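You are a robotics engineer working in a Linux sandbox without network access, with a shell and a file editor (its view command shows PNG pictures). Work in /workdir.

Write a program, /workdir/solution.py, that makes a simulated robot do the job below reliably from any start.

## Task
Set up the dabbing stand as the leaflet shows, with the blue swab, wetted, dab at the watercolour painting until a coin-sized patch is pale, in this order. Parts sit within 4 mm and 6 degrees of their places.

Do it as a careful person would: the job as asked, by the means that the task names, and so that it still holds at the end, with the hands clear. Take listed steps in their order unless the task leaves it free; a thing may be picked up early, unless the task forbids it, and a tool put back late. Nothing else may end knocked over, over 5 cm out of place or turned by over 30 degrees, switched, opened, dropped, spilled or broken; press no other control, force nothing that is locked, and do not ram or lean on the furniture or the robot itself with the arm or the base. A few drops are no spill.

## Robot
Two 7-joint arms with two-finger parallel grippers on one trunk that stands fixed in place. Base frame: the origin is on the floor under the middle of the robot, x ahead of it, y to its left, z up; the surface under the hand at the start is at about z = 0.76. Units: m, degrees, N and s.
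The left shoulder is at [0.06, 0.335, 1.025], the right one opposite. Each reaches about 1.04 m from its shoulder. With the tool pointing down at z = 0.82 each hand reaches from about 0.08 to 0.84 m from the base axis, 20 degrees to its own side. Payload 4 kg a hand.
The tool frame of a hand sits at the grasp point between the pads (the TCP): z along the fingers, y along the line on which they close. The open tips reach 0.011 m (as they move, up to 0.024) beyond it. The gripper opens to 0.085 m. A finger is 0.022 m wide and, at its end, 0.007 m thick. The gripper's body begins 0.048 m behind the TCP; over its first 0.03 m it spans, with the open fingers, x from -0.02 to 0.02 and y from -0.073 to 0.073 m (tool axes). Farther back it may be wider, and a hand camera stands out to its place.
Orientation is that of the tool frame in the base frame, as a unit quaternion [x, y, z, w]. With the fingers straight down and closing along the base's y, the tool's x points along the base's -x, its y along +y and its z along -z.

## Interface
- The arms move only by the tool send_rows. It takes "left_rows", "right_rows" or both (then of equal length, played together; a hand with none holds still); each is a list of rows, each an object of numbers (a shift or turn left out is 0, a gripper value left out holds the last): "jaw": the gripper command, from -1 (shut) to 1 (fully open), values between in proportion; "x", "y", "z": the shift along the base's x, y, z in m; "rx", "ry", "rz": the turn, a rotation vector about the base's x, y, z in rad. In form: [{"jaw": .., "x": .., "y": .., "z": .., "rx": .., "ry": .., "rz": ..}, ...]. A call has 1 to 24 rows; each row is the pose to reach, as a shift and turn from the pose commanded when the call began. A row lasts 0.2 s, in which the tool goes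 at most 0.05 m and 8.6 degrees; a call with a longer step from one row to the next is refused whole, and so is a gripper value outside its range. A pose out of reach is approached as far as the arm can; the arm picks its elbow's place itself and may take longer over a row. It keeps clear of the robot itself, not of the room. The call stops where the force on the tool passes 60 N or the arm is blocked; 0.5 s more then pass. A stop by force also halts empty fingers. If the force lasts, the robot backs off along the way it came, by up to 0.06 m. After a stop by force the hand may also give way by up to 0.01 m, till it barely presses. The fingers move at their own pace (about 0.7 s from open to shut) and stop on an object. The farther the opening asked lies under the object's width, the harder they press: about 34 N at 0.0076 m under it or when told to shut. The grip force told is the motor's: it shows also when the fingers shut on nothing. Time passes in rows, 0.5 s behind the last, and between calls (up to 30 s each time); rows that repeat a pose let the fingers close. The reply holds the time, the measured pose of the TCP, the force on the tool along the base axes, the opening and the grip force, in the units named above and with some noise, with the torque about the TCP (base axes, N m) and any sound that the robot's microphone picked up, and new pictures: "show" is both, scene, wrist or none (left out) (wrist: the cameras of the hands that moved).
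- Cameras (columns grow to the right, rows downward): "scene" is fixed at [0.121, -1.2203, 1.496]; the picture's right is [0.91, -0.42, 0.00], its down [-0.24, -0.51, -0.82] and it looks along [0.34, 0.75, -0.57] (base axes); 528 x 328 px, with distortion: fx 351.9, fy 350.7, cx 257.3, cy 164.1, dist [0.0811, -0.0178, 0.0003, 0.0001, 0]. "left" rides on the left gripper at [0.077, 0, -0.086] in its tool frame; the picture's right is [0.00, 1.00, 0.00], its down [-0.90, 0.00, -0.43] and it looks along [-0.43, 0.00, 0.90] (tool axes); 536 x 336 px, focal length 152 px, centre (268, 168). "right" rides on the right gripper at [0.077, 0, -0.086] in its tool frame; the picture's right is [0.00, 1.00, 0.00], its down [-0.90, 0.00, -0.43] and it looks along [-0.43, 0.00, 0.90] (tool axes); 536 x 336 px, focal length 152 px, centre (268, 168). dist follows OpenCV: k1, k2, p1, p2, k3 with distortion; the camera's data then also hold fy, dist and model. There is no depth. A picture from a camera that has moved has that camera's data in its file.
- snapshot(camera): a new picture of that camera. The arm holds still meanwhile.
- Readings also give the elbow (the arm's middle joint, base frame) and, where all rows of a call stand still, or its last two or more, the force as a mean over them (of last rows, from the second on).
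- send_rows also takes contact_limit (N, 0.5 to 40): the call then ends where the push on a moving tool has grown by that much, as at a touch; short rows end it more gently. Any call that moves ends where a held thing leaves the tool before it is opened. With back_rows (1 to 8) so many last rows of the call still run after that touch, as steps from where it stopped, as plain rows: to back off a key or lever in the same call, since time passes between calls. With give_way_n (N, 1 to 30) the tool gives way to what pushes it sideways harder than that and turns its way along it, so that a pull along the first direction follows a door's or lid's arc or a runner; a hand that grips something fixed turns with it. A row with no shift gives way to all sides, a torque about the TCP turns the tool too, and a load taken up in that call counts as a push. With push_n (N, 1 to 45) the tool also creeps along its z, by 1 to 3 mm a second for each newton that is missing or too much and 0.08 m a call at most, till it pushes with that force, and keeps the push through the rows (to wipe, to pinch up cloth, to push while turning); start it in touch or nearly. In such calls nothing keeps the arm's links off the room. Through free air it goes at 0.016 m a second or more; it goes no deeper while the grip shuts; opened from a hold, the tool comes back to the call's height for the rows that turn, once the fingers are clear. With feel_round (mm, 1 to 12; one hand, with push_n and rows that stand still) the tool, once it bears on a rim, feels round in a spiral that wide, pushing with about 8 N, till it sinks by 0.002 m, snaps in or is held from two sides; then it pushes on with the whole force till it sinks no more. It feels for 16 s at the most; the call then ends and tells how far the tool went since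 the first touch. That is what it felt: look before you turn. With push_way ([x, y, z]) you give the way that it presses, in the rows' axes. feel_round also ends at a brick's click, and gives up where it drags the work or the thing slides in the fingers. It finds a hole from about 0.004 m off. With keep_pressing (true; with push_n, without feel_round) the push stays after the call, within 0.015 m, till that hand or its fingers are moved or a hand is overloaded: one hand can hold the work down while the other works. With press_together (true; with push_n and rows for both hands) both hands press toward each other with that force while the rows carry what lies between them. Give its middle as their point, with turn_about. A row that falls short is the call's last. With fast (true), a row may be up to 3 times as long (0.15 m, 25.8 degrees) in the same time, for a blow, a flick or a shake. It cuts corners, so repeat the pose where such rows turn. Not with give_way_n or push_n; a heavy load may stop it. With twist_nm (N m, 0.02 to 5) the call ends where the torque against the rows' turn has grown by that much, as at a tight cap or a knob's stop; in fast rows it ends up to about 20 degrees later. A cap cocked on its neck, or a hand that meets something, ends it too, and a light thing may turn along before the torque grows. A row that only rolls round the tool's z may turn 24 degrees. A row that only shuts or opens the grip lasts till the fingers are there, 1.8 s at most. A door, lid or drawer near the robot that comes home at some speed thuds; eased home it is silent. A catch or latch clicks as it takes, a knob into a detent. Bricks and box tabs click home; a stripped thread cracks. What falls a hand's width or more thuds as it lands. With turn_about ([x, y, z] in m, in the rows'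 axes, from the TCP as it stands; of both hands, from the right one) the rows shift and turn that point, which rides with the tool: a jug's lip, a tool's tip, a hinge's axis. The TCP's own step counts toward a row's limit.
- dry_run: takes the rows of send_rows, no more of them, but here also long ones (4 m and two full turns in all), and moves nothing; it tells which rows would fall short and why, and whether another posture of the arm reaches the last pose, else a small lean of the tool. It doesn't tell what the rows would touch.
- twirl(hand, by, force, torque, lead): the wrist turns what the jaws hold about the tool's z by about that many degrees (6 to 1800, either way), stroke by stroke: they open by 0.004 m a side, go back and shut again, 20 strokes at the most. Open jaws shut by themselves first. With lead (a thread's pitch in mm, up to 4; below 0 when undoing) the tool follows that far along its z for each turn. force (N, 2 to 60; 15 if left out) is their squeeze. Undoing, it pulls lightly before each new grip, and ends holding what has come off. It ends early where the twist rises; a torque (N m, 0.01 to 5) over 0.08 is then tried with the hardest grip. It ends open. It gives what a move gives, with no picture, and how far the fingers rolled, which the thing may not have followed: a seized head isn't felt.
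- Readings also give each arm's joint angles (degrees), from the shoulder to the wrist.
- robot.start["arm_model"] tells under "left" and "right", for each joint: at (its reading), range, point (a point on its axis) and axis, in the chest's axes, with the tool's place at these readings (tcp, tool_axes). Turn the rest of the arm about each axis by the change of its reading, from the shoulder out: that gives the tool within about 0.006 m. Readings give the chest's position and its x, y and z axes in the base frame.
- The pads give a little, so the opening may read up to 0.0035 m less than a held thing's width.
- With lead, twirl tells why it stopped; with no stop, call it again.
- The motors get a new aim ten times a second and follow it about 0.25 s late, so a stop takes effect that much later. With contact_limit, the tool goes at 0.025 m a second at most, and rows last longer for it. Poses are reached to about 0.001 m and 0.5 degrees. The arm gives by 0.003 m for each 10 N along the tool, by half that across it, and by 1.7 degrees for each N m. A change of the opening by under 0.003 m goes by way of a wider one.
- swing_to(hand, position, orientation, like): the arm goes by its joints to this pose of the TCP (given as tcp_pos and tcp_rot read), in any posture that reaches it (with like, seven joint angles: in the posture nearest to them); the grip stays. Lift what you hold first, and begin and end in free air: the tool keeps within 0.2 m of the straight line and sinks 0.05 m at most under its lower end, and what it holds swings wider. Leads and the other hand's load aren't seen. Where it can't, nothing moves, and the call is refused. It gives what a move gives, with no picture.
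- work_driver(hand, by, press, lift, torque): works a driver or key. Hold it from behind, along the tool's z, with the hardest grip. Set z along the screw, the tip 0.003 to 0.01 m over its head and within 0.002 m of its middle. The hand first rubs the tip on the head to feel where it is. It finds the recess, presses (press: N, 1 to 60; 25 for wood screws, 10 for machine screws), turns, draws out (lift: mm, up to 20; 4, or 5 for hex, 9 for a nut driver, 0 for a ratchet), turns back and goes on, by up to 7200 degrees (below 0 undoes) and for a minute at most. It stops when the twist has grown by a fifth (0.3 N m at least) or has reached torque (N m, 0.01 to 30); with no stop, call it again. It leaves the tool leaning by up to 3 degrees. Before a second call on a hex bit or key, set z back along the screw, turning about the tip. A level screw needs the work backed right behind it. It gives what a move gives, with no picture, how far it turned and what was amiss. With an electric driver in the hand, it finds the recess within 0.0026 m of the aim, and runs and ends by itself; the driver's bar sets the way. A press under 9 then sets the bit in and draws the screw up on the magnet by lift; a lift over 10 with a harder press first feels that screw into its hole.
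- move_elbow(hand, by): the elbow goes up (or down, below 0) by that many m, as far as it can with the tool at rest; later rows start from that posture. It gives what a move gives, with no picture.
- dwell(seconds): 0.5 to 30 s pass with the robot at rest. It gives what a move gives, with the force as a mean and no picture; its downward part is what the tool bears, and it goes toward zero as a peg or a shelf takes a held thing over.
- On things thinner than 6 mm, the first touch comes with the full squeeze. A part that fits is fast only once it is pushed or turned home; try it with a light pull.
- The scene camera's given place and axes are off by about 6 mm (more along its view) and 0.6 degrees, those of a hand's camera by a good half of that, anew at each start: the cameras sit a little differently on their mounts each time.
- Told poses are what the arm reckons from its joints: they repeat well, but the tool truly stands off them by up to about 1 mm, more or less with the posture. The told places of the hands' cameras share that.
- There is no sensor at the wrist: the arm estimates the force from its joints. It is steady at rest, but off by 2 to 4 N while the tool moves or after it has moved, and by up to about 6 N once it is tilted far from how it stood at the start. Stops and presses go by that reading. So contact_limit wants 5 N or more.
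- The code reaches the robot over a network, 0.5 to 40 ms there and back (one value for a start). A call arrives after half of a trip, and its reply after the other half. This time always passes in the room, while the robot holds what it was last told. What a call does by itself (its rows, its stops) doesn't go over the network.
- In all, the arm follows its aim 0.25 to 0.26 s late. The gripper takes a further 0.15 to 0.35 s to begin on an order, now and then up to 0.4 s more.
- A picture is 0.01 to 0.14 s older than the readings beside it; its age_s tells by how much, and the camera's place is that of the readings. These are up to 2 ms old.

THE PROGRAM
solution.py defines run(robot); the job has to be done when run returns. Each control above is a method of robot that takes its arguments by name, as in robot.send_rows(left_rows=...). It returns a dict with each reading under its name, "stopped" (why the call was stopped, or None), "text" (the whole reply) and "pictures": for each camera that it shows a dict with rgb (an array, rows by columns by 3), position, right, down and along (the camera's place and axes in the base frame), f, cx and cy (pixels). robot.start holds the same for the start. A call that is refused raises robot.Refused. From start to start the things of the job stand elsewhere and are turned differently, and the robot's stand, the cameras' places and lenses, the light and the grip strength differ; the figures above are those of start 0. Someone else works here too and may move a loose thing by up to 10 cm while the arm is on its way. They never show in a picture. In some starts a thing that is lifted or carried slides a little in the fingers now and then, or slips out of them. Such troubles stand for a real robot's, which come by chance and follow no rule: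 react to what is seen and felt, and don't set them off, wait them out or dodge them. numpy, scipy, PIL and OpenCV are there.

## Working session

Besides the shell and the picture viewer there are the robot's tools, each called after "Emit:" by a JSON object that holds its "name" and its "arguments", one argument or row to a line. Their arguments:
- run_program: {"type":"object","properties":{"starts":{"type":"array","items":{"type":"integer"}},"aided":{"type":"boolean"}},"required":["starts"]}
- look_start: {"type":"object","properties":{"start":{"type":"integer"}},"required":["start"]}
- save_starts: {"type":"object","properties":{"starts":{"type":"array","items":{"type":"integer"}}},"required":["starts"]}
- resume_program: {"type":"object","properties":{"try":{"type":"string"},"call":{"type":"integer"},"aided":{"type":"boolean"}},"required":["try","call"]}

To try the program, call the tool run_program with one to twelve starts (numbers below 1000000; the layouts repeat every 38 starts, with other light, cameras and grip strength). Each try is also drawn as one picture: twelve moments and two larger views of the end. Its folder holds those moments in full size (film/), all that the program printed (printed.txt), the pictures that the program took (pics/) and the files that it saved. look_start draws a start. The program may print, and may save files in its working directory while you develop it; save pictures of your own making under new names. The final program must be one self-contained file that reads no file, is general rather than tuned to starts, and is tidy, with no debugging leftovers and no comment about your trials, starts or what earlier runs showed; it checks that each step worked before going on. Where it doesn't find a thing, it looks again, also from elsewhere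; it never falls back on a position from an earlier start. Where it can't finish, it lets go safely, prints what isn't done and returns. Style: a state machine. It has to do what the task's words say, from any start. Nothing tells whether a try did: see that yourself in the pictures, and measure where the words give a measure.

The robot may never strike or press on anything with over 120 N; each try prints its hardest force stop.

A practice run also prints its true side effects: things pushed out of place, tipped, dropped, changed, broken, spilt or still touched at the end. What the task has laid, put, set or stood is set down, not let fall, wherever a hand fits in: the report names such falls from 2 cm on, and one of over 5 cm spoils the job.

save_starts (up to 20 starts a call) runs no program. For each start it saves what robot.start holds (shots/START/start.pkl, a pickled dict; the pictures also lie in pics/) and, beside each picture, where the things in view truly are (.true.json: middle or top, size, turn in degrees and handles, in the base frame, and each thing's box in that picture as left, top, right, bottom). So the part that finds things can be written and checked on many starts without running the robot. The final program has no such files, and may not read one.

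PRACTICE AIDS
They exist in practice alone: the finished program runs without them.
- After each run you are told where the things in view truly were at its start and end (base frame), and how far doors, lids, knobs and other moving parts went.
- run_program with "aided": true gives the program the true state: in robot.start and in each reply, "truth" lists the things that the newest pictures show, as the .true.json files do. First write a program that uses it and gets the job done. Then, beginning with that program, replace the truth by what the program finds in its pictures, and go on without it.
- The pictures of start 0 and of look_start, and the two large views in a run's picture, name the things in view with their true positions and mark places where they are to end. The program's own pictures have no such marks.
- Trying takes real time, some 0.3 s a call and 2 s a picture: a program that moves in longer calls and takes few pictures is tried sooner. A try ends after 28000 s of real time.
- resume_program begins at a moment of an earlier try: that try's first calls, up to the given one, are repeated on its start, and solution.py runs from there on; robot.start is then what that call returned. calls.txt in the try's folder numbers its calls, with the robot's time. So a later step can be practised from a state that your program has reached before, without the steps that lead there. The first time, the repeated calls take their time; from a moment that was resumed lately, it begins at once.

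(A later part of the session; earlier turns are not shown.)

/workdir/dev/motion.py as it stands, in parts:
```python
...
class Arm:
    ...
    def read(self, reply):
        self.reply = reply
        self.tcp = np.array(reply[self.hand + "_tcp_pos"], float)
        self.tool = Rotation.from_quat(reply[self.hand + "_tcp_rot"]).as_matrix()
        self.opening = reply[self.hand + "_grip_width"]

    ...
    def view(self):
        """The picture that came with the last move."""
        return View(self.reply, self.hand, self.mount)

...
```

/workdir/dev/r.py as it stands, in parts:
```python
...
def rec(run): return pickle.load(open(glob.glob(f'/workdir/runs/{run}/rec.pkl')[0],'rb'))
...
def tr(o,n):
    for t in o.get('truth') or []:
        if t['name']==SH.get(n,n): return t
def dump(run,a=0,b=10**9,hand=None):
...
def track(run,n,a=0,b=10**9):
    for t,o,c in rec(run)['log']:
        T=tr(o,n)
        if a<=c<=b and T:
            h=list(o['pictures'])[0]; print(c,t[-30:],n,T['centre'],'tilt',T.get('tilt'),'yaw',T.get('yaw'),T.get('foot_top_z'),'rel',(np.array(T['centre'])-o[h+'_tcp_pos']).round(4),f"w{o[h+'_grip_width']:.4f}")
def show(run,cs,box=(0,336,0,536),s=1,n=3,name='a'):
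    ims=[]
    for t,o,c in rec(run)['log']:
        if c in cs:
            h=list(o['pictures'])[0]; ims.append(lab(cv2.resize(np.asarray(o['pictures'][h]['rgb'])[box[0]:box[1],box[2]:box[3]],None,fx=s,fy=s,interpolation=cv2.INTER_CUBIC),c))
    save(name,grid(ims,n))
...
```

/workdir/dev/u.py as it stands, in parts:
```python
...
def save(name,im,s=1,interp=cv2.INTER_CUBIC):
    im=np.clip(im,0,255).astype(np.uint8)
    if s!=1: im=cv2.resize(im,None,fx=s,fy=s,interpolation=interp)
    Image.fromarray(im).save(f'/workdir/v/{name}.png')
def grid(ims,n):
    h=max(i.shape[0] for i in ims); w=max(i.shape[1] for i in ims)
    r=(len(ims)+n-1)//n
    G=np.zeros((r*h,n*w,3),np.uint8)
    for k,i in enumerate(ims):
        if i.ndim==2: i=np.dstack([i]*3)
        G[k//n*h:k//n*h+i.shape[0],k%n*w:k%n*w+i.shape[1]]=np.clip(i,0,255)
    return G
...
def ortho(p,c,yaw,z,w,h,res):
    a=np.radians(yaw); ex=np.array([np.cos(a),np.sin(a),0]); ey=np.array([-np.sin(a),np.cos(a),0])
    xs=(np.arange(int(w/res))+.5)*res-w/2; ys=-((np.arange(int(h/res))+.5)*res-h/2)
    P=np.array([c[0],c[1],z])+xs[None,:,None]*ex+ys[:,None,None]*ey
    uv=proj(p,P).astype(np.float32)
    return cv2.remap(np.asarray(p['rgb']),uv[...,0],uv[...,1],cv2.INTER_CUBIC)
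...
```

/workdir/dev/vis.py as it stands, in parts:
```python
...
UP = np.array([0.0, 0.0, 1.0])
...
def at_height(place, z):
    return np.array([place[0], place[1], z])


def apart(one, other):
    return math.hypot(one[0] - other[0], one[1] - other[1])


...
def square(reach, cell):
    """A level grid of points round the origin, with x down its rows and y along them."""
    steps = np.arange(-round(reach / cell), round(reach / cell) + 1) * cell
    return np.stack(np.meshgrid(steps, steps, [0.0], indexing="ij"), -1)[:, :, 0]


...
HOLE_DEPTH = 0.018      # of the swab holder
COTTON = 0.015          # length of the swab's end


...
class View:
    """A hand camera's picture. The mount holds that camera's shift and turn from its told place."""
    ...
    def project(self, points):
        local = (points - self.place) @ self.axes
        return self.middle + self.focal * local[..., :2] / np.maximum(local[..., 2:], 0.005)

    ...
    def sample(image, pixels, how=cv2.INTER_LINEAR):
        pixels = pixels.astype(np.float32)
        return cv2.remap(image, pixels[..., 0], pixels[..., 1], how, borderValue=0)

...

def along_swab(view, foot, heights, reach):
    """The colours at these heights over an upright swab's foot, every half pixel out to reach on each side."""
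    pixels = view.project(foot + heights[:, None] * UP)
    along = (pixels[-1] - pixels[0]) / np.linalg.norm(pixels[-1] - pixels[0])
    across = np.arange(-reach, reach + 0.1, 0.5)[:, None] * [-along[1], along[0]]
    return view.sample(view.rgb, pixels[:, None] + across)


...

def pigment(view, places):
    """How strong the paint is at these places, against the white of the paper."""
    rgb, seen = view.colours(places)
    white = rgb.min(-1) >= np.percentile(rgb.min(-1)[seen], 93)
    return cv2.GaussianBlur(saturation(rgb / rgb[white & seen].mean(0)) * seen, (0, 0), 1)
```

Emit:
{"name": "run_program", "arguments": {
  "starts": [3,5,8,41],
  "aided": true
}}

```text
start 3: the program ran to its end; ended at 67 s after 31 calls; force stops 0; side effects: none; picture: runs/018_start3/film.png
truly, at the start (base frame, m): stone dabbing stand middle [0.38, -0.044, 0.772], turned -178.0 degrees; pink blotting block middle [0.425, -0.161, 0.774], turned 99.0 degrees; yellow rinse cup middle [0.381, -0.333, 0.788], turned -33.0 degrees; blue water cup middle [0.381, 0.141, 0.788], turned -131.0 degrees; black swab pot middle [0.268, -0.188, 0.78], turned 44.0 degrees; blue swab middle [0.711, 0.333, 0.803], turned -104.0 degrees; watercolour painting middle [0.679, -0.172, 0.761], its own corners [[0.577, -0.024, 0.76], [0.577, -0.32, 0.76], [0.78, -0.32, 0.76], [0.78, -0.024, 0.76]], 100% lying open; folded paper towel middle [0.593, -0.288, 0.763], its own corners [[0.517, -0.341, 0.761], [0.588, -0.383, 0.761], [0.586, -0.382, 0.761], [0.516, -0.34, 0.761]], 35% lying open; yellow cup board middle [0.347, -0.311, 0.765], turned -94.0 degrees; bottom strip of masking tape middle [0.577, -0.106, 0.76], its own corners [[0.565, -0.016, 0.76], [0.565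, -0.196, 0.76], [0.589, -0.195, 0.761], [0.588, -0.016, 0.76]], 100% lying open; pencil sketch of a flower middle [0.655, -0.316, 0.76], its own corners [[0.528, -0.186, 0.76], [0.495, -0.398, 0.76], [0.78, -0.447, 0.76], [0.819, -0.229, 0.76]], 100% lying open; blue cup board middle [0.433, 0.15, 0.765], turned -103.0 degrees; used cotton swab middle [0.649, -0.061, 0.765], turned -62.0 degrees; mister's pump head middle [0.846, -0.304, 0.872], slid to -0.0 (shut 0.0, open 0.005); faceted jar of clean water middle [0.842, -0.187, 0.81], turned -78.0 degrees; small water mister middle [0.846, -0.304, 0.81], turned -90.0 degrees
truly, at the end (base frame, m): stone dabbing stand middle [0.38, -0.044, 0.772], turned -178.0 degrees; pink blotting block middle [0.425, -0.161, 0.774], turned 99.0 degrees; yellow rinse cup middle [0.381, -0.333, 0.788], turned -33.0 degrees; blue water cup middle [0.381, 0.141, 0.788], turned -131.0 degrees; black swab pot middle [0.268, -0.188, 0.78], turned 44.0 degrees; blue swab middle [0.465, -0.002, 0.879], turned -130.0 degrees; watercolour painting middle [0.679, -0.172, 0.761], its own corners [[0.577, -0.024, 0.76], [0.577, -0.32, 0.76], [0.78, -0.32, 0.76], [0.78, -0.024, 0.76]], 100% lying open; blue cup board middle [0.433, 0.15, 0.765], turned -103.0 degrees; bottom strip of masking tape middle [0.577, -0.106, 0.76], its own corners [[0.565, -0.016, 0.76], [0.565, -0.196, 0.76], [0.589, -0.195, 0.761], [0.588, -0.016, 0.76]], 100% lying open; used cotton swab middle [0.649, -0.061, 0.765], turned -62.0 degrees; dabbing stand leaflet middle [0.533, -0.652, 0.893], turned -87.0 degrees; watercolour paint box middle [0.703, 0.059, 0.767], turned -89.0 degrees; round brush no. 6 middle [0.711, 0.12, 0.77], turned -1.0 degrees; right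 strip of masking tape middle [0.678, -0.176, 0.761], its own corners [[0.578, -0.166, 0.76], [0.578, -0.189, 0.761], [0.778, -0.187, 0.761], [0.779, -0.164, 0.76]], 100% lying open; paint box lid middle [0.7, 0.211, 0.763], turned to 180.0 degrees (shut 0.0, open 180.0); yellow cup board middle [0.347, -0.311, 0.765], turned -94.0 degrees
truly, parts that move: mister's pump head slides from 0 (shut) to 5 (open) mm: -0 at the start, -0 to -0 on the way, -0 at the end; paint box lid turns from 0 (shut) to 180 (open) degrees: 180 at the start, 180 to 180 on the way, 180 at the end
took 16 ([15.0, 1.0, -20.0], 0, 2.4)
end 24 67

start 5: the program ran to its end; ended at 66 s after 31 calls; force stops 0; side effects: none; picture: runs/018_start5/film.png
truly, at the start (base frame, m): stone dabbing stand middle [0.422, -0.049, 0.772], turned -85.0 degrees; pink blotting block middle [0.34, -0.279, 0.78], turned -121.0 degrees; yellow rinse cup middle [0.284, -0.076, 0.782], turned -135.0 degrees; blue water cup middle [0.459, 0.163, 0.788], turned -106.0 degrees; black swab pot middle [0.38, 0.329, 0.78], turned -107.0 degrees; blue swab middle [0.681, 0.382, 0.803], turned -104.0 degrees; watercolour painting middle [0.679, -0.122, 0.761], its own corners [[0.577, 0.027, 0.76], [0.577, -0.27, 0.76], [0.78, -0.27, 0.76], [0.78, 0.027, 0.76]], 100% lying open; blue cup board middle [0.418, 0.174, 0.765], turned -106.0 degrees; stone swab holder middle [0.681, 0.382, 0.772], turned -104.0 degrees; paint box lid middle [0.7, 0.261, 0.763], turned to 180.0 degrees (shut 0.0, open 180.0); bottom strip of masking tape middle [0.577, -0.056, 0.76], its own corners [[0.565, 0.035, 0.76], [0.565, -0.146, 0.76], [0.589, -0.145, 0.761], [0.588, 0.035, 0.76]], 100% lying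 open; round brush no. 6 middle [0.711, 0.17, 0.77], turned -1.0 degrees; painting rag middle [0.597, 0.558, 0.761], its own corners [[0.478, 0.677, 0.761], [0.486, 0.439, 0.761], [0.707, 0.444, 0.761], [0.7, 0.681, 0.761]], 100% lying open; used cotton swab middle [0.649, -0.011, 0.765], turned -62.0 degrees; watercolour paint box middle [0.703, 0.109, 0.767], turned -89.0 degrees; folded paper towel middle [0.593, -0.238, 0.763], its own corners [[0.517, -0.291, 0.761], [0.588, -0.333, 0.761], [0.586, -0.332, 0.761], [0.516, -0.29, 0.761]], 35% lying open
truly, at the end (base frame, m): stone dabbing stand middle [0.422, -0.049, 0.772], turned -85.0 degrees; pink blotting block middle [0.34, -0.279, 0.78], turned -121.0 degrees; yellow rinse cup middle [0.284, -0.076, 0.782], turned -135.0 degrees; blue water cup middle [0.459, 0.163, 0.788], turned -106.0 degrees; black swab pot middle [0.38, 0.329, 0.78], turned -107.0 degrees; blue swab middle [0.464, -0.004, 0.88], turned -130.0 degrees; watercolour painting middle [0.679, -0.122, 0.761], its own corners [[0.577, 0.027, 0.76], [0.577, -0.27, 0.76], [0.78, -0.27, 0.76], [0.78, 0.027, 0.76]], 100% lying open; bottom strip of masking tape middle [0.577, -0.056, 0.76], its own corners [[0.565, 0.035, 0.76], [0.565, -0.146, 0.76], [0.589, -0.145, 0.761], [0.588, 0.035, 0.76]], 100% lying open; blue cup board middle [0.418, 0.174, 0.765], turned -106.0 degrees; used cotton swab middle [0.649, -0.011, 0.765], turned -62.0 degrees; left strip of masking tape middle [0.694, 0.024, 0.761], its own corners [[0.566, 0.036, 0.76], [0.566, 0.011, 0.76], [0.817, 0.014, 0.76], [0.826, 0.037, 0.76]], 100% lying open; watercolour paint box middle [0.703, 0.109, 0.767], turned -89.0 degrees; folded paper towel middle [0.593, -0.238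, 0.763], its own corners [[0.517, -0.291, 0.761], [0.588, -0.333, 0.761], [0.586, -0.332, 0.761], [0.516, -0.29, 0.761]], 35% lying open; dabbing stand leaflet middle [0.622, -0.611, 0.893], turned -88.0 degrees; yellow cup board middle [0.337, -0.29, 0.765], turned -100.0 degrees; round brush no. 6 middle [0.711, 0.17, 0.77], turned -1.0 degrees
truly, parts that move: paint box lid turns from 0 (shut) to 180 (open) degrees: 180 at the start, 180 to 180 on the way, 180 at the end
took 15 ([16.0, -1.0, -21.0], 0, 2.4)
20 57 ([14.0, -1.0, -20.0], 0, 2.4)
end 24 66

start 8: the program ran to its end; ended at 67 s after 31 calls; force stops 0; side effects: none; picture: runs/018_start8/film.png
truly, at the start (base frame, m): stone dabbing stand middle [0.418, -0.109, 0.772], turned 150.0 degrees; pink blotting block middle [0.348, -0.444, 0.774], turned 79.0 degrees; yellow rinse cup middle [0.481, -0.487, 0.782], turned 175.0 degrees; blue water cup middle [0.496, 0.091, 0.788], turned -169.0 degrees; black swab pot middle [0.479, 0.171, 0.78], turned -24.0 degrees; blue swab middle [0.738, 0.281, 0.803], turned -72.0 degrees; watercolour painting middle [0.729, -0.222, 0.761], its own corners [[0.627, -0.074, 0.76], [0.627, -0.37, 0.76], [0.83, -0.37, 0.76], [0.83, -0.074, 0.76]], 100% lying open; yellow cup board middle [0.387, -0.337, 0.765], turned -74.0 degrees; blue cup board middle [0.48, 0.07, 0.765], turned -90.0 degrees; folded paper towel middle [0.643, -0.338, 0.763], its own corners [[0.567, -0.391, 0.761], [0.638, -0.434, 0.761], [0.636, -0.432, 0.761], [0.566, -0.39, 0.761]], 35% lying open; bottom strip of masking tape middle [0.627, -0.156, 0.76], its own corners [[0.615, -0.066, 0.76], [0.615, -0.246, 0.76], [0.639, -0.245, 0.761], [0.638, -0.066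, 0.76]], 100% lying open; pencil sketch of a flower middle [0.705, -0.366, 0.76], its own corners [[0.578, -0.236, 0.76], [0.545, -0.448, 0.76], [0.83, -0.497, 0.76], [0.869, -0.279, 0.76]], 100% lying open; stone swab holder middle [0.738, 0.281, 0.772], turned -72.0 degrees; paint box lid middle [0.75, 0.161, 0.763], turned to 180.0 degrees (shut 0.0, open 180.0); used cotton swab middle [0.699, -0.111, 0.765], turned -62.0 degrees; painting rag middle [0.647, 0.458, 0.761], its own corners [[0.528, 0.576, 0.761], [0.536, 0.339, 0.761], [0.757, 0.344, 0.761], [0.75, 0.581, 0.761]], 100% lying open
truly, at the end (base frame, m): stone dabbing stand middle [0.418, -0.109, 0.772], turned 150.0 degrees; pink blotting block middle [0.348, -0.444, 0.774], turned 79.0 degrees; yellow rinse cup middle [0.481, -0.487, 0.782], turned 175.0 degrees; blue water cup middle [0.496, 0.091, 0.788], turned -169.0 degrees; black swab pot middle [0.479, 0.171, 0.78], turned -24.0 degrees; blue swab middle [0.463, -0.002, 0.879], turned -75.0 degrees; watercolour painting middle [0.729, -0.222, 0.761], its own corners [[0.627, -0.074, 0.76], [0.627, -0.37, 0.76], [0.83, -0.37, 0.76], [0.83, -0.074, 0.76]], 100% lying open; blue cup board middle [0.48, 0.07, 0.765], turned -90.0 degrees; bottom strip of masking tape middle [0.627, -0.156, 0.76], its own corners [[0.615, -0.066, 0.76], [0.615, -0.246, 0.76], [0.639, -0.245, 0.761], [0.638, -0.066, 0.76]], 100% lying open; watercolour paint box middle [0.753, 0.009, 0.767], turned -89.0 degrees; round brush no. 6 middle [0.761, 0.07, 0.77], turned -1.0 degrees; yellow cup board middle [0.387, -0.337, 0.765], turned -74.0 degrees; paint box lid middle [0.75, 0.161, 0.763], turned to 180.0 degrees (shut 0.0, open 180.0); dabbing stand leaflet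 middle [0.643, -0.709, 0.893], turned -92.0 degrees; right strip of masking tape middle [0.728, -0.226, 0.761], its own corners [[0.628, -0.216, 0.76], [0.628, -0.239, 0.761], [0.828, -0.237, 0.761], [0.829, -0.214, 0.76]], 100% lying open; folded paper towel middle [0.643, -0.338, 0.763], its own corners [[0.567, -0.391, 0.761], [0.638, -0.434, 0.761], [0.636, -0.432, 0.761], [0.566, -0.39, 0.761]], 35% lying open
truly, parts that move: paint box lid turns from 0 (shut) to 180 (open) degrees: 180 at the start, 180 to 180 on the way, 180 at the end
took 15 ([15.0, -0.0, -21.0], 0, 2.8)
12 41 ([13.0, 0.0, -21.0], 1, 2.8)
end 24 67

start 41: the program ran to its end; ended at 67 s after 31 calls; force stops 0; side effects: none; picture: runs/018_start41/film.png
truly, at the start (base frame, m): stone dabbing stand middle [0.38, -0.044, 0.772], turned -178.0 degrees; pink blotting block middle [0.425, -0.161, 0.774], turned 99.0 degrees; yellow rinse cup middle [0.381, -0.333, 0.788], turned -33.0 degrees; blue water cup middle [0.381, 0.141, 0.788], turned -131.0 degrees; black swab pot middle [0.268, -0.188, 0.78], turned 44.0 degrees; blue swab middle [0.711, 0.333, 0.803], turned -104.0 degrees; watercolour painting middle [0.679, -0.172, 0.761], its own corners [[0.577, -0.024, 0.76], [0.577, -0.32, 0.76], [0.78, -0.32, 0.76], [0.78, -0.024, 0.76]], 100% lying open; folded paper towel middle [0.593, -0.288, 0.763], its own corners [[0.517, -0.341, 0.761], [0.588, -0.383, 0.761], [0.586, -0.382, 0.761], [0.516, -0.34, 0.761]], 35% lying open; bottom strip of masking tape middle [0.577, -0.106, 0.76], its own corners [[0.565, -0.016, 0.76], [0.565, -0.196, 0.76], [0.589, -0.195, 0.761], [0.588, -0.016, 0.76]], 100% lying open; right strip of masking tape middle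 [0.678, -0.176, 0.761], its own corners [[0.578, -0.166, 0.76], [0.578, -0.189, 0.761], [0.778, -0.187, 0.761], [0.779, -0.164, 0.76]], 100% lying open; yellow cup board middle [0.347, -0.311, 0.765], turned -94.0 degrees; pencil sketch of a flower middle [0.655, -0.316, 0.76], its own corners [[0.528, -0.186, 0.76], [0.495, -0.398, 0.76], [0.78, -0.447, 0.76], [0.819, -0.229, 0.76]], 100% lying open; used cotton swab middle [0.649, -0.061, 0.765], turned -62.0 degrees; blue cup board middle [0.433, 0.15, 0.765], turned -103.0 degrees; mister's pump head middle [0.846, -0.304, 0.872], slid to -0.0 (shut 0.0, open 0.005); paint box lid middle [0.7, 0.211, 0.763], turned to 180.0 degrees (shut 0.0, open 180.0)
truly, at the end (base frame, m): stone dabbing stand middle [0.38, -0.044, 0.772], turned -178.0 degrees; pink blotting block middle [0.425, -0.161, 0.774], turned 99.0 degrees; yellow rinse cup middle [0.381, -0.333, 0.788], turned -33.0 degrees; blue water cup middle [0.381, 0.141, 0.788], turned -131.0 degrees; black swab pot middle [0.268, -0.188, 0.78], turned 44.0 degrees; blue swab middle [0.465, -0.003, 0.879], turned -128.0 degrees; watercolour painting middle [0.679, -0.172, 0.761], its own corners [[0.577, -0.024, 0.76], [0.577, -0.32, 0.76], [0.78, -0.32, 0.76], [0.78, -0.024, 0.76]], 100% lying open; blue cup board middle [0.433, 0.15, 0.765], turned -103.0 degrees; bottom strip of masking tape middle [0.577, -0.106, 0.76], its own corners [[0.565, -0.016, 0.76], [0.565, -0.196, 0.76], [0.589, -0.195, 0.761], [0.588, -0.016, 0.76]], 100% lying open; used cotton swab middle [0.649, -0.061, 0.765], turned -62.0 degrees; dabbing stand leaflet middle [0.533, -0.652, 0.893], turned -87.0 degrees; watercolour paint box middle [0.703, 0.059, 0.767], turned -89.0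 degrees; right strip of masking tape middle [0.678, -0.176, 0.761], its own corners [[0.578, -0.166, 0.76], [0.578, -0.189, 0.761], [0.778, -0.187, 0.761], [0.779, -0.164, 0.76]], 100% lying open; round brush no. 6 middle [0.711, 0.12, 0.77], turned -1.0 degrees; paint box lid middle [0.7, 0.211, 0.763], turned to 180.0 degrees (shut 0.0, open 180.0); yellow cup board middle [0.347, -0.311, 0.765], turned -94.0 degrees
truly, parts that move: mister's pump head slides from 0 (shut) to 5 (open) mm: -0 at the start, -0 to -0 on the way, -0 at the end; paint box lid turns from 0 (shut) to 180 (open) degrees: 180 at the start, 180 to 180 on the way, 180 at the end
took 16 ([15.0, -0.0, -21.0], 0, 2.4)
end 24 67
```

```bash
cd /workdir/dev; python3 - <<'E' | cut -c1-200
from r import *
run='017_start6'; track(run,'pot',0,66); dump(run,47,60)
ims=[]
for run in('017_start4','017_start6'):
    R=rec(run)
    for t,o,c in R['log']:
        if 'choose_patch/look' in t or 'check_patch' in t:
            last=o
            if abs(o['right_tcp_pos'][2]-.815)<.01: ims.append(ortho(o['pictures']['right'],R['patch'],-90,.761,.1,.1,.00033))
save('a',grid(ims,4))
E
python3 - <<'E'
from r import *
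R=rec('017_start4'); import collections
T=collections.Counter(); last=0
for c in R['calls']:
    if 'clock' in c[3]:
        k=[x for x in c[1].split('/') if x[0]!='_']; T['/'.join(k[:2])]+=c[3]['clock']-last; last=c[3]['clock']
print([(k,round(v)) for k,v in T.most_common(22)], len(R['log']))
E
ls -la --time-style=full-iso ../runs/017_start4 | head; ls -la --time-style=full-iso ../runs/018_start3 ../runs/016_start5| grep "rec.pkl\|solution"
```

```text
[('dab', 135), ('dab/feel_paper', 68), ('wet_swab', 42), ('wet_swab/carry_swab', 41), ('use/go_home', 36), ('seat_part/go', 33), ('pick_part/use', 30), ('calibrate/look', 26), ('dab/carry_swab', 23), ('pick_part/close_on', 22), ('seat_part/look', 18), ('pick_part/look', 17), ('get_ready/use', 10), ('dab/go', 9), ('calibrate/use', 8), ('check_patch/use', 8), ('take_swab/use', 7), ('finish/withdraw', 7), ('seat_part/grip', 6), ('take_swab/go', 5), ('take_swab/sight_holder', 5), ('choose_patch/look', 5)] 70
total 40408
drwxr-xr-x  4 agent agent     4096 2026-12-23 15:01:48.703426609 +0000 .
drwxr-xr-x 39 agent agent     4096 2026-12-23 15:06:07.295436061 +0000 ..
-rw-r--r--  1 agent agent     6094 1970-01-01 00:00:00.000000000 +0000 calls.txt
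drwxr-xr-x  2 agent agent     4096 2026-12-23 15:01:48.579426605 +0000 film
-rw-r--r--  1 agent agent  1802562 1970-01-01 00:00:00.000000000 +0000 film.png
drwxr-xr-x  2 agent agent     4096 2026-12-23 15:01:00.355574822 +0000 pics
-rw-r--r--  1 agent agent      270 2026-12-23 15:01:09.207425166 +0000 printed.txt
-rw-r--r--  1 agent agent 39477776 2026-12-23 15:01:09.235425167 +0000 rec.pkl
-rw-r--r--  1 agent agent    57348 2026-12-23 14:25:18.387529263 +0000 solution.py
-rw-r--r--  1 agent agent 24054265 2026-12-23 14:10:46.375314684 +0000 rec.pkl
-rw-r--r--  1 agent agent    57067 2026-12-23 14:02:31.557307783 +0000 solution.py
-rw-r--r--  1 agent agent 15792209 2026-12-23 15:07:49.511439796 +0000 rec.pkl
-rw-r--r--  1 agent agent    59205 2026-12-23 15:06:05.605021718 +0000 solution.pyTraceback (most recent call last):
  File "<stdin>", line 2, in <module>
  File "/workdir/dev/r.py", line 38, in track
    h=list(o['pictures'])[0]; print(c,t[-30:],n,T['centre'],'tilt',T.get('tilt'),'yaw',T.get('yaw'),T.get('foot_top_z'),'rel',(np.array(T['centre'])-o[h+'_tcp_pos']).round(4),f"w{o[h+'_grip_width']:.4f}")
                                                                                                                                                     ~^^^^^^^^^^^^^^
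KeyError: 'scene_tcp_pos'
```

View /workdir/v/a.png

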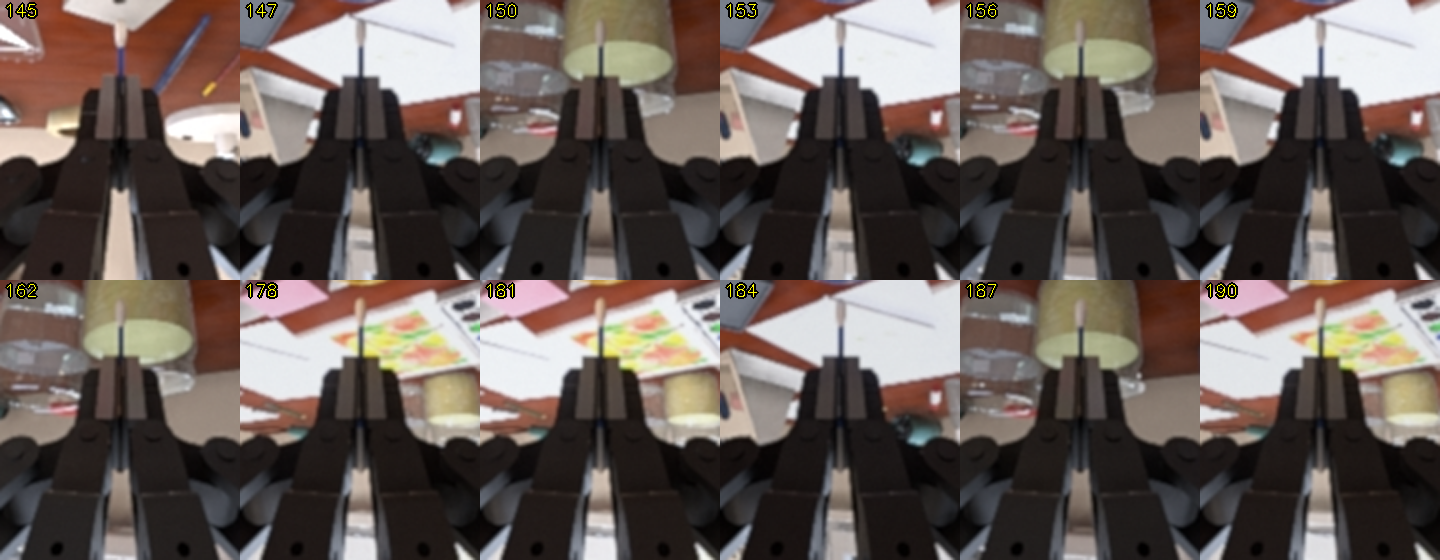

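```bash
cd /workdir/dev; sed -i "s/list(o\['pictures'\])\[0\]/list(o['pictures'])[-1]/" r.py; python3 - <<'E' | cut -c1-170
from r import *
run='017_start6'; track(run,'pot',0,62); dump(run,51,58)
ims=[]
for run in('017_start4','017_start6'):
    R=rec(run)
    for t,o,c in R['log']:
        if 'choose_patch/look' in t or 'check_patch' in t:
            last=o
            if abs(o['right_tcp_pos'][2]-.815)<.01: ims.append(ortho(o['pictures']['right'],R['patch'],-90,.761,.1,.1,.00033))
save('a',grid(ims,4))
E
```

```text
0 _run_module_as_main/_run_code pot [0.387, 0.104, 0.786] tilt 0 yaw 159.0 [0.766, 0.806] rel [-0.0566 -0.0163 -0.3137] w0.0851
5 _main/_run_code/get_ready/look pot [0.387, 0.104, 0.786] tilt 0 yaw 159.0 [0.766, 0.806] rel [-0.0129 -0.116  -0.2741] w0.0851
9 _main/_run_code/get_ready/look pot [0.387, 0.104, 0.786] tilt 0 yaw 159.0 [0.766, 0.806] rel [-0.0133  0.3245 -0.2741] w0.0851
12 _main/_run_code/calibrate/look pot [0.387, 0.104, 0.786] tilt 0 yaw 159.0 [0.766, 0.806] rel [-0.0377  0.3195 -0.1735] w0.0851
13 _main/_run_code/calibrate/look pot [0.387, 0.104, 0.786] tilt 0 yaw 159.0 [0.766, 0.806] rel [-0.0468  0.3853 -0.0891] w0.0851
14 _main/_run_code/calibrate/look pot [0.387, 0.104, 0.786] tilt 0 yaw 159.0 [0.766, 0.806] rel [-0.0362  0.2455 -0.089 ] w0.0851
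15 _main/_run_code/calibrate/look pot [0.387, 0.104, 0.786] tilt 0 yaw 159.0 [0.766, 0.806] rel [-0.0415  0.3161 -0.1144] w0.0851
16 _main/_run_code/calibrate/look pot [0.387, 0.104, 0.786] tilt 0 yaw 159.0 [0.766, 0.806] rel [-0.0413  0.3153 -0.0893] w0.0851
22 _main/_run_code/calibrate/look pot [0.387, 0.104, 0.786] tilt 0 yaw 159.0 [0.766, 0.806] rel [-0.0421  0.3144 -0.1736] w0.0851
23 _main/_run_code/calibrate/look pot [0.387, 0.104, 0.786] tilt 0 yaw 159.0 [0.766, 0.806] rel [-0.0289  0.3618 -0.089 ] w0.0851
24 _main/_run_code/calibrate/look pot [0.387, 0.104, 0.786] tilt 0 yaw 159.0 [0.766, 0.806] rel [-0.0324  0.2462 -0.0888] w0.0851
25 _main/_run_code/calibrate/look pot [0.387, 0.104, 0.786] tilt 0 yaw 159.0 [0.766, 0.806] rel [-0.0376  0.3168 -0.114 ] w0.0851
26 _main/_run_code/calibrate/look pot [0.387, 0.104, 0.786] tilt 0 yaw 159.0 [0.766, 0.806] rel [-0.0377  0.3168 -0.0894] w0.0851
32 _main/_run_code/pick_part/look pot [0.387, 0.104, 0.786] tilt 0 yaw 159.0 [0.766, 0.806] rel [ 0.0592  0.3532 -0.1436] w0.0851
34 _main/_run_code/pick_part/look pot [0.387, 0.104, 0.786] tilt 0 yaw 159.0 [0.766, 0.806] rel [ 0.0991  0.3434 -0.0546] w0.0803
35 _main/_run_code/pick_part/look pot [0.387, 0.104, 0.786] tilt 0 yaw 159.0 [0.766, 0.806] rel [ 0.06    0.3521 -0.1437] w0.0803
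37 _main/_run_code/pick_part/look pot [0.387, 0.104, 0.786] tilt 0 yaw 159.0 [0.766, 0.806] rel [ 0.1044  0.4351 -0.0537] w0.0803
39 run_code/pick_part/close_on/go pot [0.387, 0.104, 0.786] tilt 0 yaw 159.0 [0.766, 0.806] rel [ 0.1037  0.4363 -0.0071] w0.0803
40 n_code/pick_part/close_on/grip pot [0.387, 0.104, 0.786] tilt 0 yaw 159.0 [0.766, 0.806] rel [ 0.1037  0.4363 -0.007 ] w0.0601
42 _main/_run_code/seat_part/look pot [0.387, 0.104, 0.786] tilt 0 yaw 159.0 [0.766, 0.806] rel [-0.0728  0.3128 -0.0826] w0.0601
44 as_main/_run_code/seat_part/go pot [0.387, 0.104, 0.786] tilt 0 yaw 159.0 [0.766, 0.806] rel [-0.0739  0.3125 -0.0397] w0.0601
47 _main/_run_code/seat_part/look pot [0.387, 0.104, 0.786] tilt 0 yaw 159.0 [0.766, 0.806] rel [-0.0732  0.3119 -0.0694] w0.0728
52 _main/_run_code/pick_part/look pot [0.387, 0.104, 0.786] tilt 0 yaw 159.0 [0.766, 0.806] rel [ 0.1521  0.2688 -0.1442] w0.0728
56 n_code/pick_part/look_for/look pot [0.387, 0.104, 0.786] tilt 0 yaw 159.0 [0.766, 0.806] rel [-0.0731  0.144  -0.2738] w0.0728
59 _main/_run_code/pick_part/look pot [0.387, 0.104, 0.786] tilt 0 yaw 159.0 [0.766, 0.806] rel [-0.0358 -0.0144 -0.1437] w0.0728
61 _main/_run_code/pick_part/look pot [0.387, 0.104, 0.786] tilt 0 yaw 159.0 [0.766, 0.806] rel [-0.0011  0.0008 -0.0639] w0.0539
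51 109s pick_part/use/go_home r [ 0.4002 -0.2198  1.1001] y-0 t0.0 w0.0728 F [ 0. -2.  2.]   
52 111s pick_part/look r [ 0.2349 -0.1648  0.9302] y15 t0.1 w0.0728 F [2. 0. 1.]   
53 112s use/go_home/withdraw/go r [ 0.2348 -0.1644  0.9502] y15 t0.1 w0.0728 F [ 1. -2.  0.]   
54 114s use/go_home/withdraw/go r [ 0.4002 -0.2206  1.1001] y-0 t0.4 w0.0728 F [ 1. -1.  0.]   
55 115s pick_part/look_for/use/go_home r [ 0.4    -0.2203  1.1002] y-0 t0.0 w0.0728 F [ 2. -0.  0.]   
56 117s pick_part/look_for/look r [ 0.4601 -0.04    1.0598] y-20 t0.3 w0.0728 F [ 1. -1.  0.]   
57 119s use/go_home/withdraw/go r [ 0.3996 -0.2195  1.1   ] y-0 t0.1 w0.0728 F [2. 0. 1.]   
58 120s pick_part/use/go_home r [ 0.3997 -0.2195  1.1   ] y-0 t0.2 w0.0728 F [2. 0. 1.]   
```

View /workdir/v/a.png

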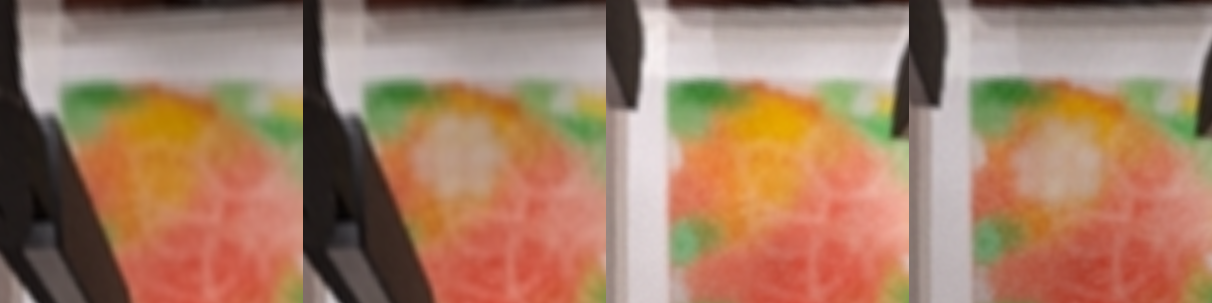

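```bash
cd /workdir/dev; python3 - <<'E'
s=open('vis.py').read()
a=s.index('def along_swab'); b=s.index('def pigment')
s=s[:a]+'''def stick_shows(view, feet, axes):
    """For each swab with such a foot and axis: how well a thin blue line shows where its stick would be."""
    points = feet[:, None] + np.linspace(0.021, 0.056, 15)[:, None] * axes[:, None]
    pixels = view.project(points)
    along = pixels[:, -1:] - pixels[:, :1]
    gap = np.maximum(0.004 * view.focal / np.linalg.norm(points - view.place, axis=-1, keepdims=True), 2.5)
    across = gap * along[..., ::-1] * [-1, 1] / np.maximum(np.linalg.norm(along, axis=-1, keepdims=True), 1e-6)
    tone = view.rgb @ np.float32([-1, 0, 0.6])
    beside = np.maximum(view.sample(tone, pixels + across), view.sample(tone, pixels - across))
    seen = view.sample(view.free, pixels, cv2.INTER_NEAREST)
    return (np.tanh((view.sample(tone, pixels) - beside) / 0.25) * seen).mean(1)


def standing_swab(views, pivot):
    """The axis of the swab that stands or leans in the hole round this point; None if none shows."""
    axes = (UP + square(0.26, 0.0125)).reshape(-1, 3)
    axes /= np.linalg.norm(axes, axis=1, keepdims=True)
    shows = np.array([stick_shows(view, pivot - SWAB_PIVOT * axes, axes) for view in views])
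    best = shows.sum(0).argmax()
    return axes[best] if shows[:, best].mean() > 0.2 else None


'''+s[b:]
s=s.replace('''COTTON = 0.015          # length of the swab's end
''','''SWAB_PIVOT = 0.0065     # a swab leans in that hole about the point this far over its foot
''')
open('vis.py','w').write(s)
E
cat > t13.py <<'E'
from r import *
from vis import *
for run in ['017_start%d'%s for s in (2,3,4,6)]:
    R=rec(run); prev=None
    for t,o,c in R['log']:
        if t.endswith('take_swab/sight_holder/look'): prev=o
        if t.endswith('take_swab/look') and o['left_grip_width']>.01 and tr(o,'holder') and apart(tr(o,'holder')['centre'],o['left_tcp_pos'])<.1:
            f=[x for x in R['fits'] if x[0]==c][-1]; V=[View(x,'left',R['mount']['left']) for x in(prev,o)]
            piv=at_height(f[4],.766+SWAB_PIVOT); ax=standing_swab(V,piv); T=tr(o,'swab')
            print(run,c,ax,ax is not None and [stick_shows(v,(piv-SWAB_PIVOT*ax)[None],ax[None]).round(2) for v in V],'true',(np.array(T['centre'])-at_height(tr(o,'holder')['centre'],.7725))/.0305,T['tilt'],f'm{f[5]:.2f}')
E
python3 t13.py; python3 -c "
from r import *
show('017_start3',(116,117,127,128,149,150),(60,260,168,368),2,3)"
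```

```text
017_start2 140 [-0.025   0.      0.9997] [array([0.62], dtype=float32), array([0.75], dtype=float32)] true [0. 0. 1.] 0 m0.95
017_start3 117 [-0.1362 -0.0248  0.9904] [array([0.63], dtype=float32), array([0.71], dtype=float32)] true [0. 0. 1.] 0 m0.77
017_start3 128 [-0.0499  0.      0.9988] [array([0.59], dtype=float32), array([0.65], dtype=float32)] true [0.1967 0.0656 1.    ] 12 m0.77Traceback (most recent call last):
  File "/workdir/dev/t13.py", line 10, in <module>
    print(run,c,ax,ax is not None and [stick_shows(v,(piv-SWAB_PIVOT*ax)[None],ax[None]).round(2) for v in V],'true',(np.array(T['centre'])-at_height(tr(o,'holder')['centre'],.7725))/.0305,T['tilt'],f'm{f[5]:.2f}')
                                                                                                                               ~^^^^^^^^^^
TypeError: 'NoneType' object is not subscriptable
```

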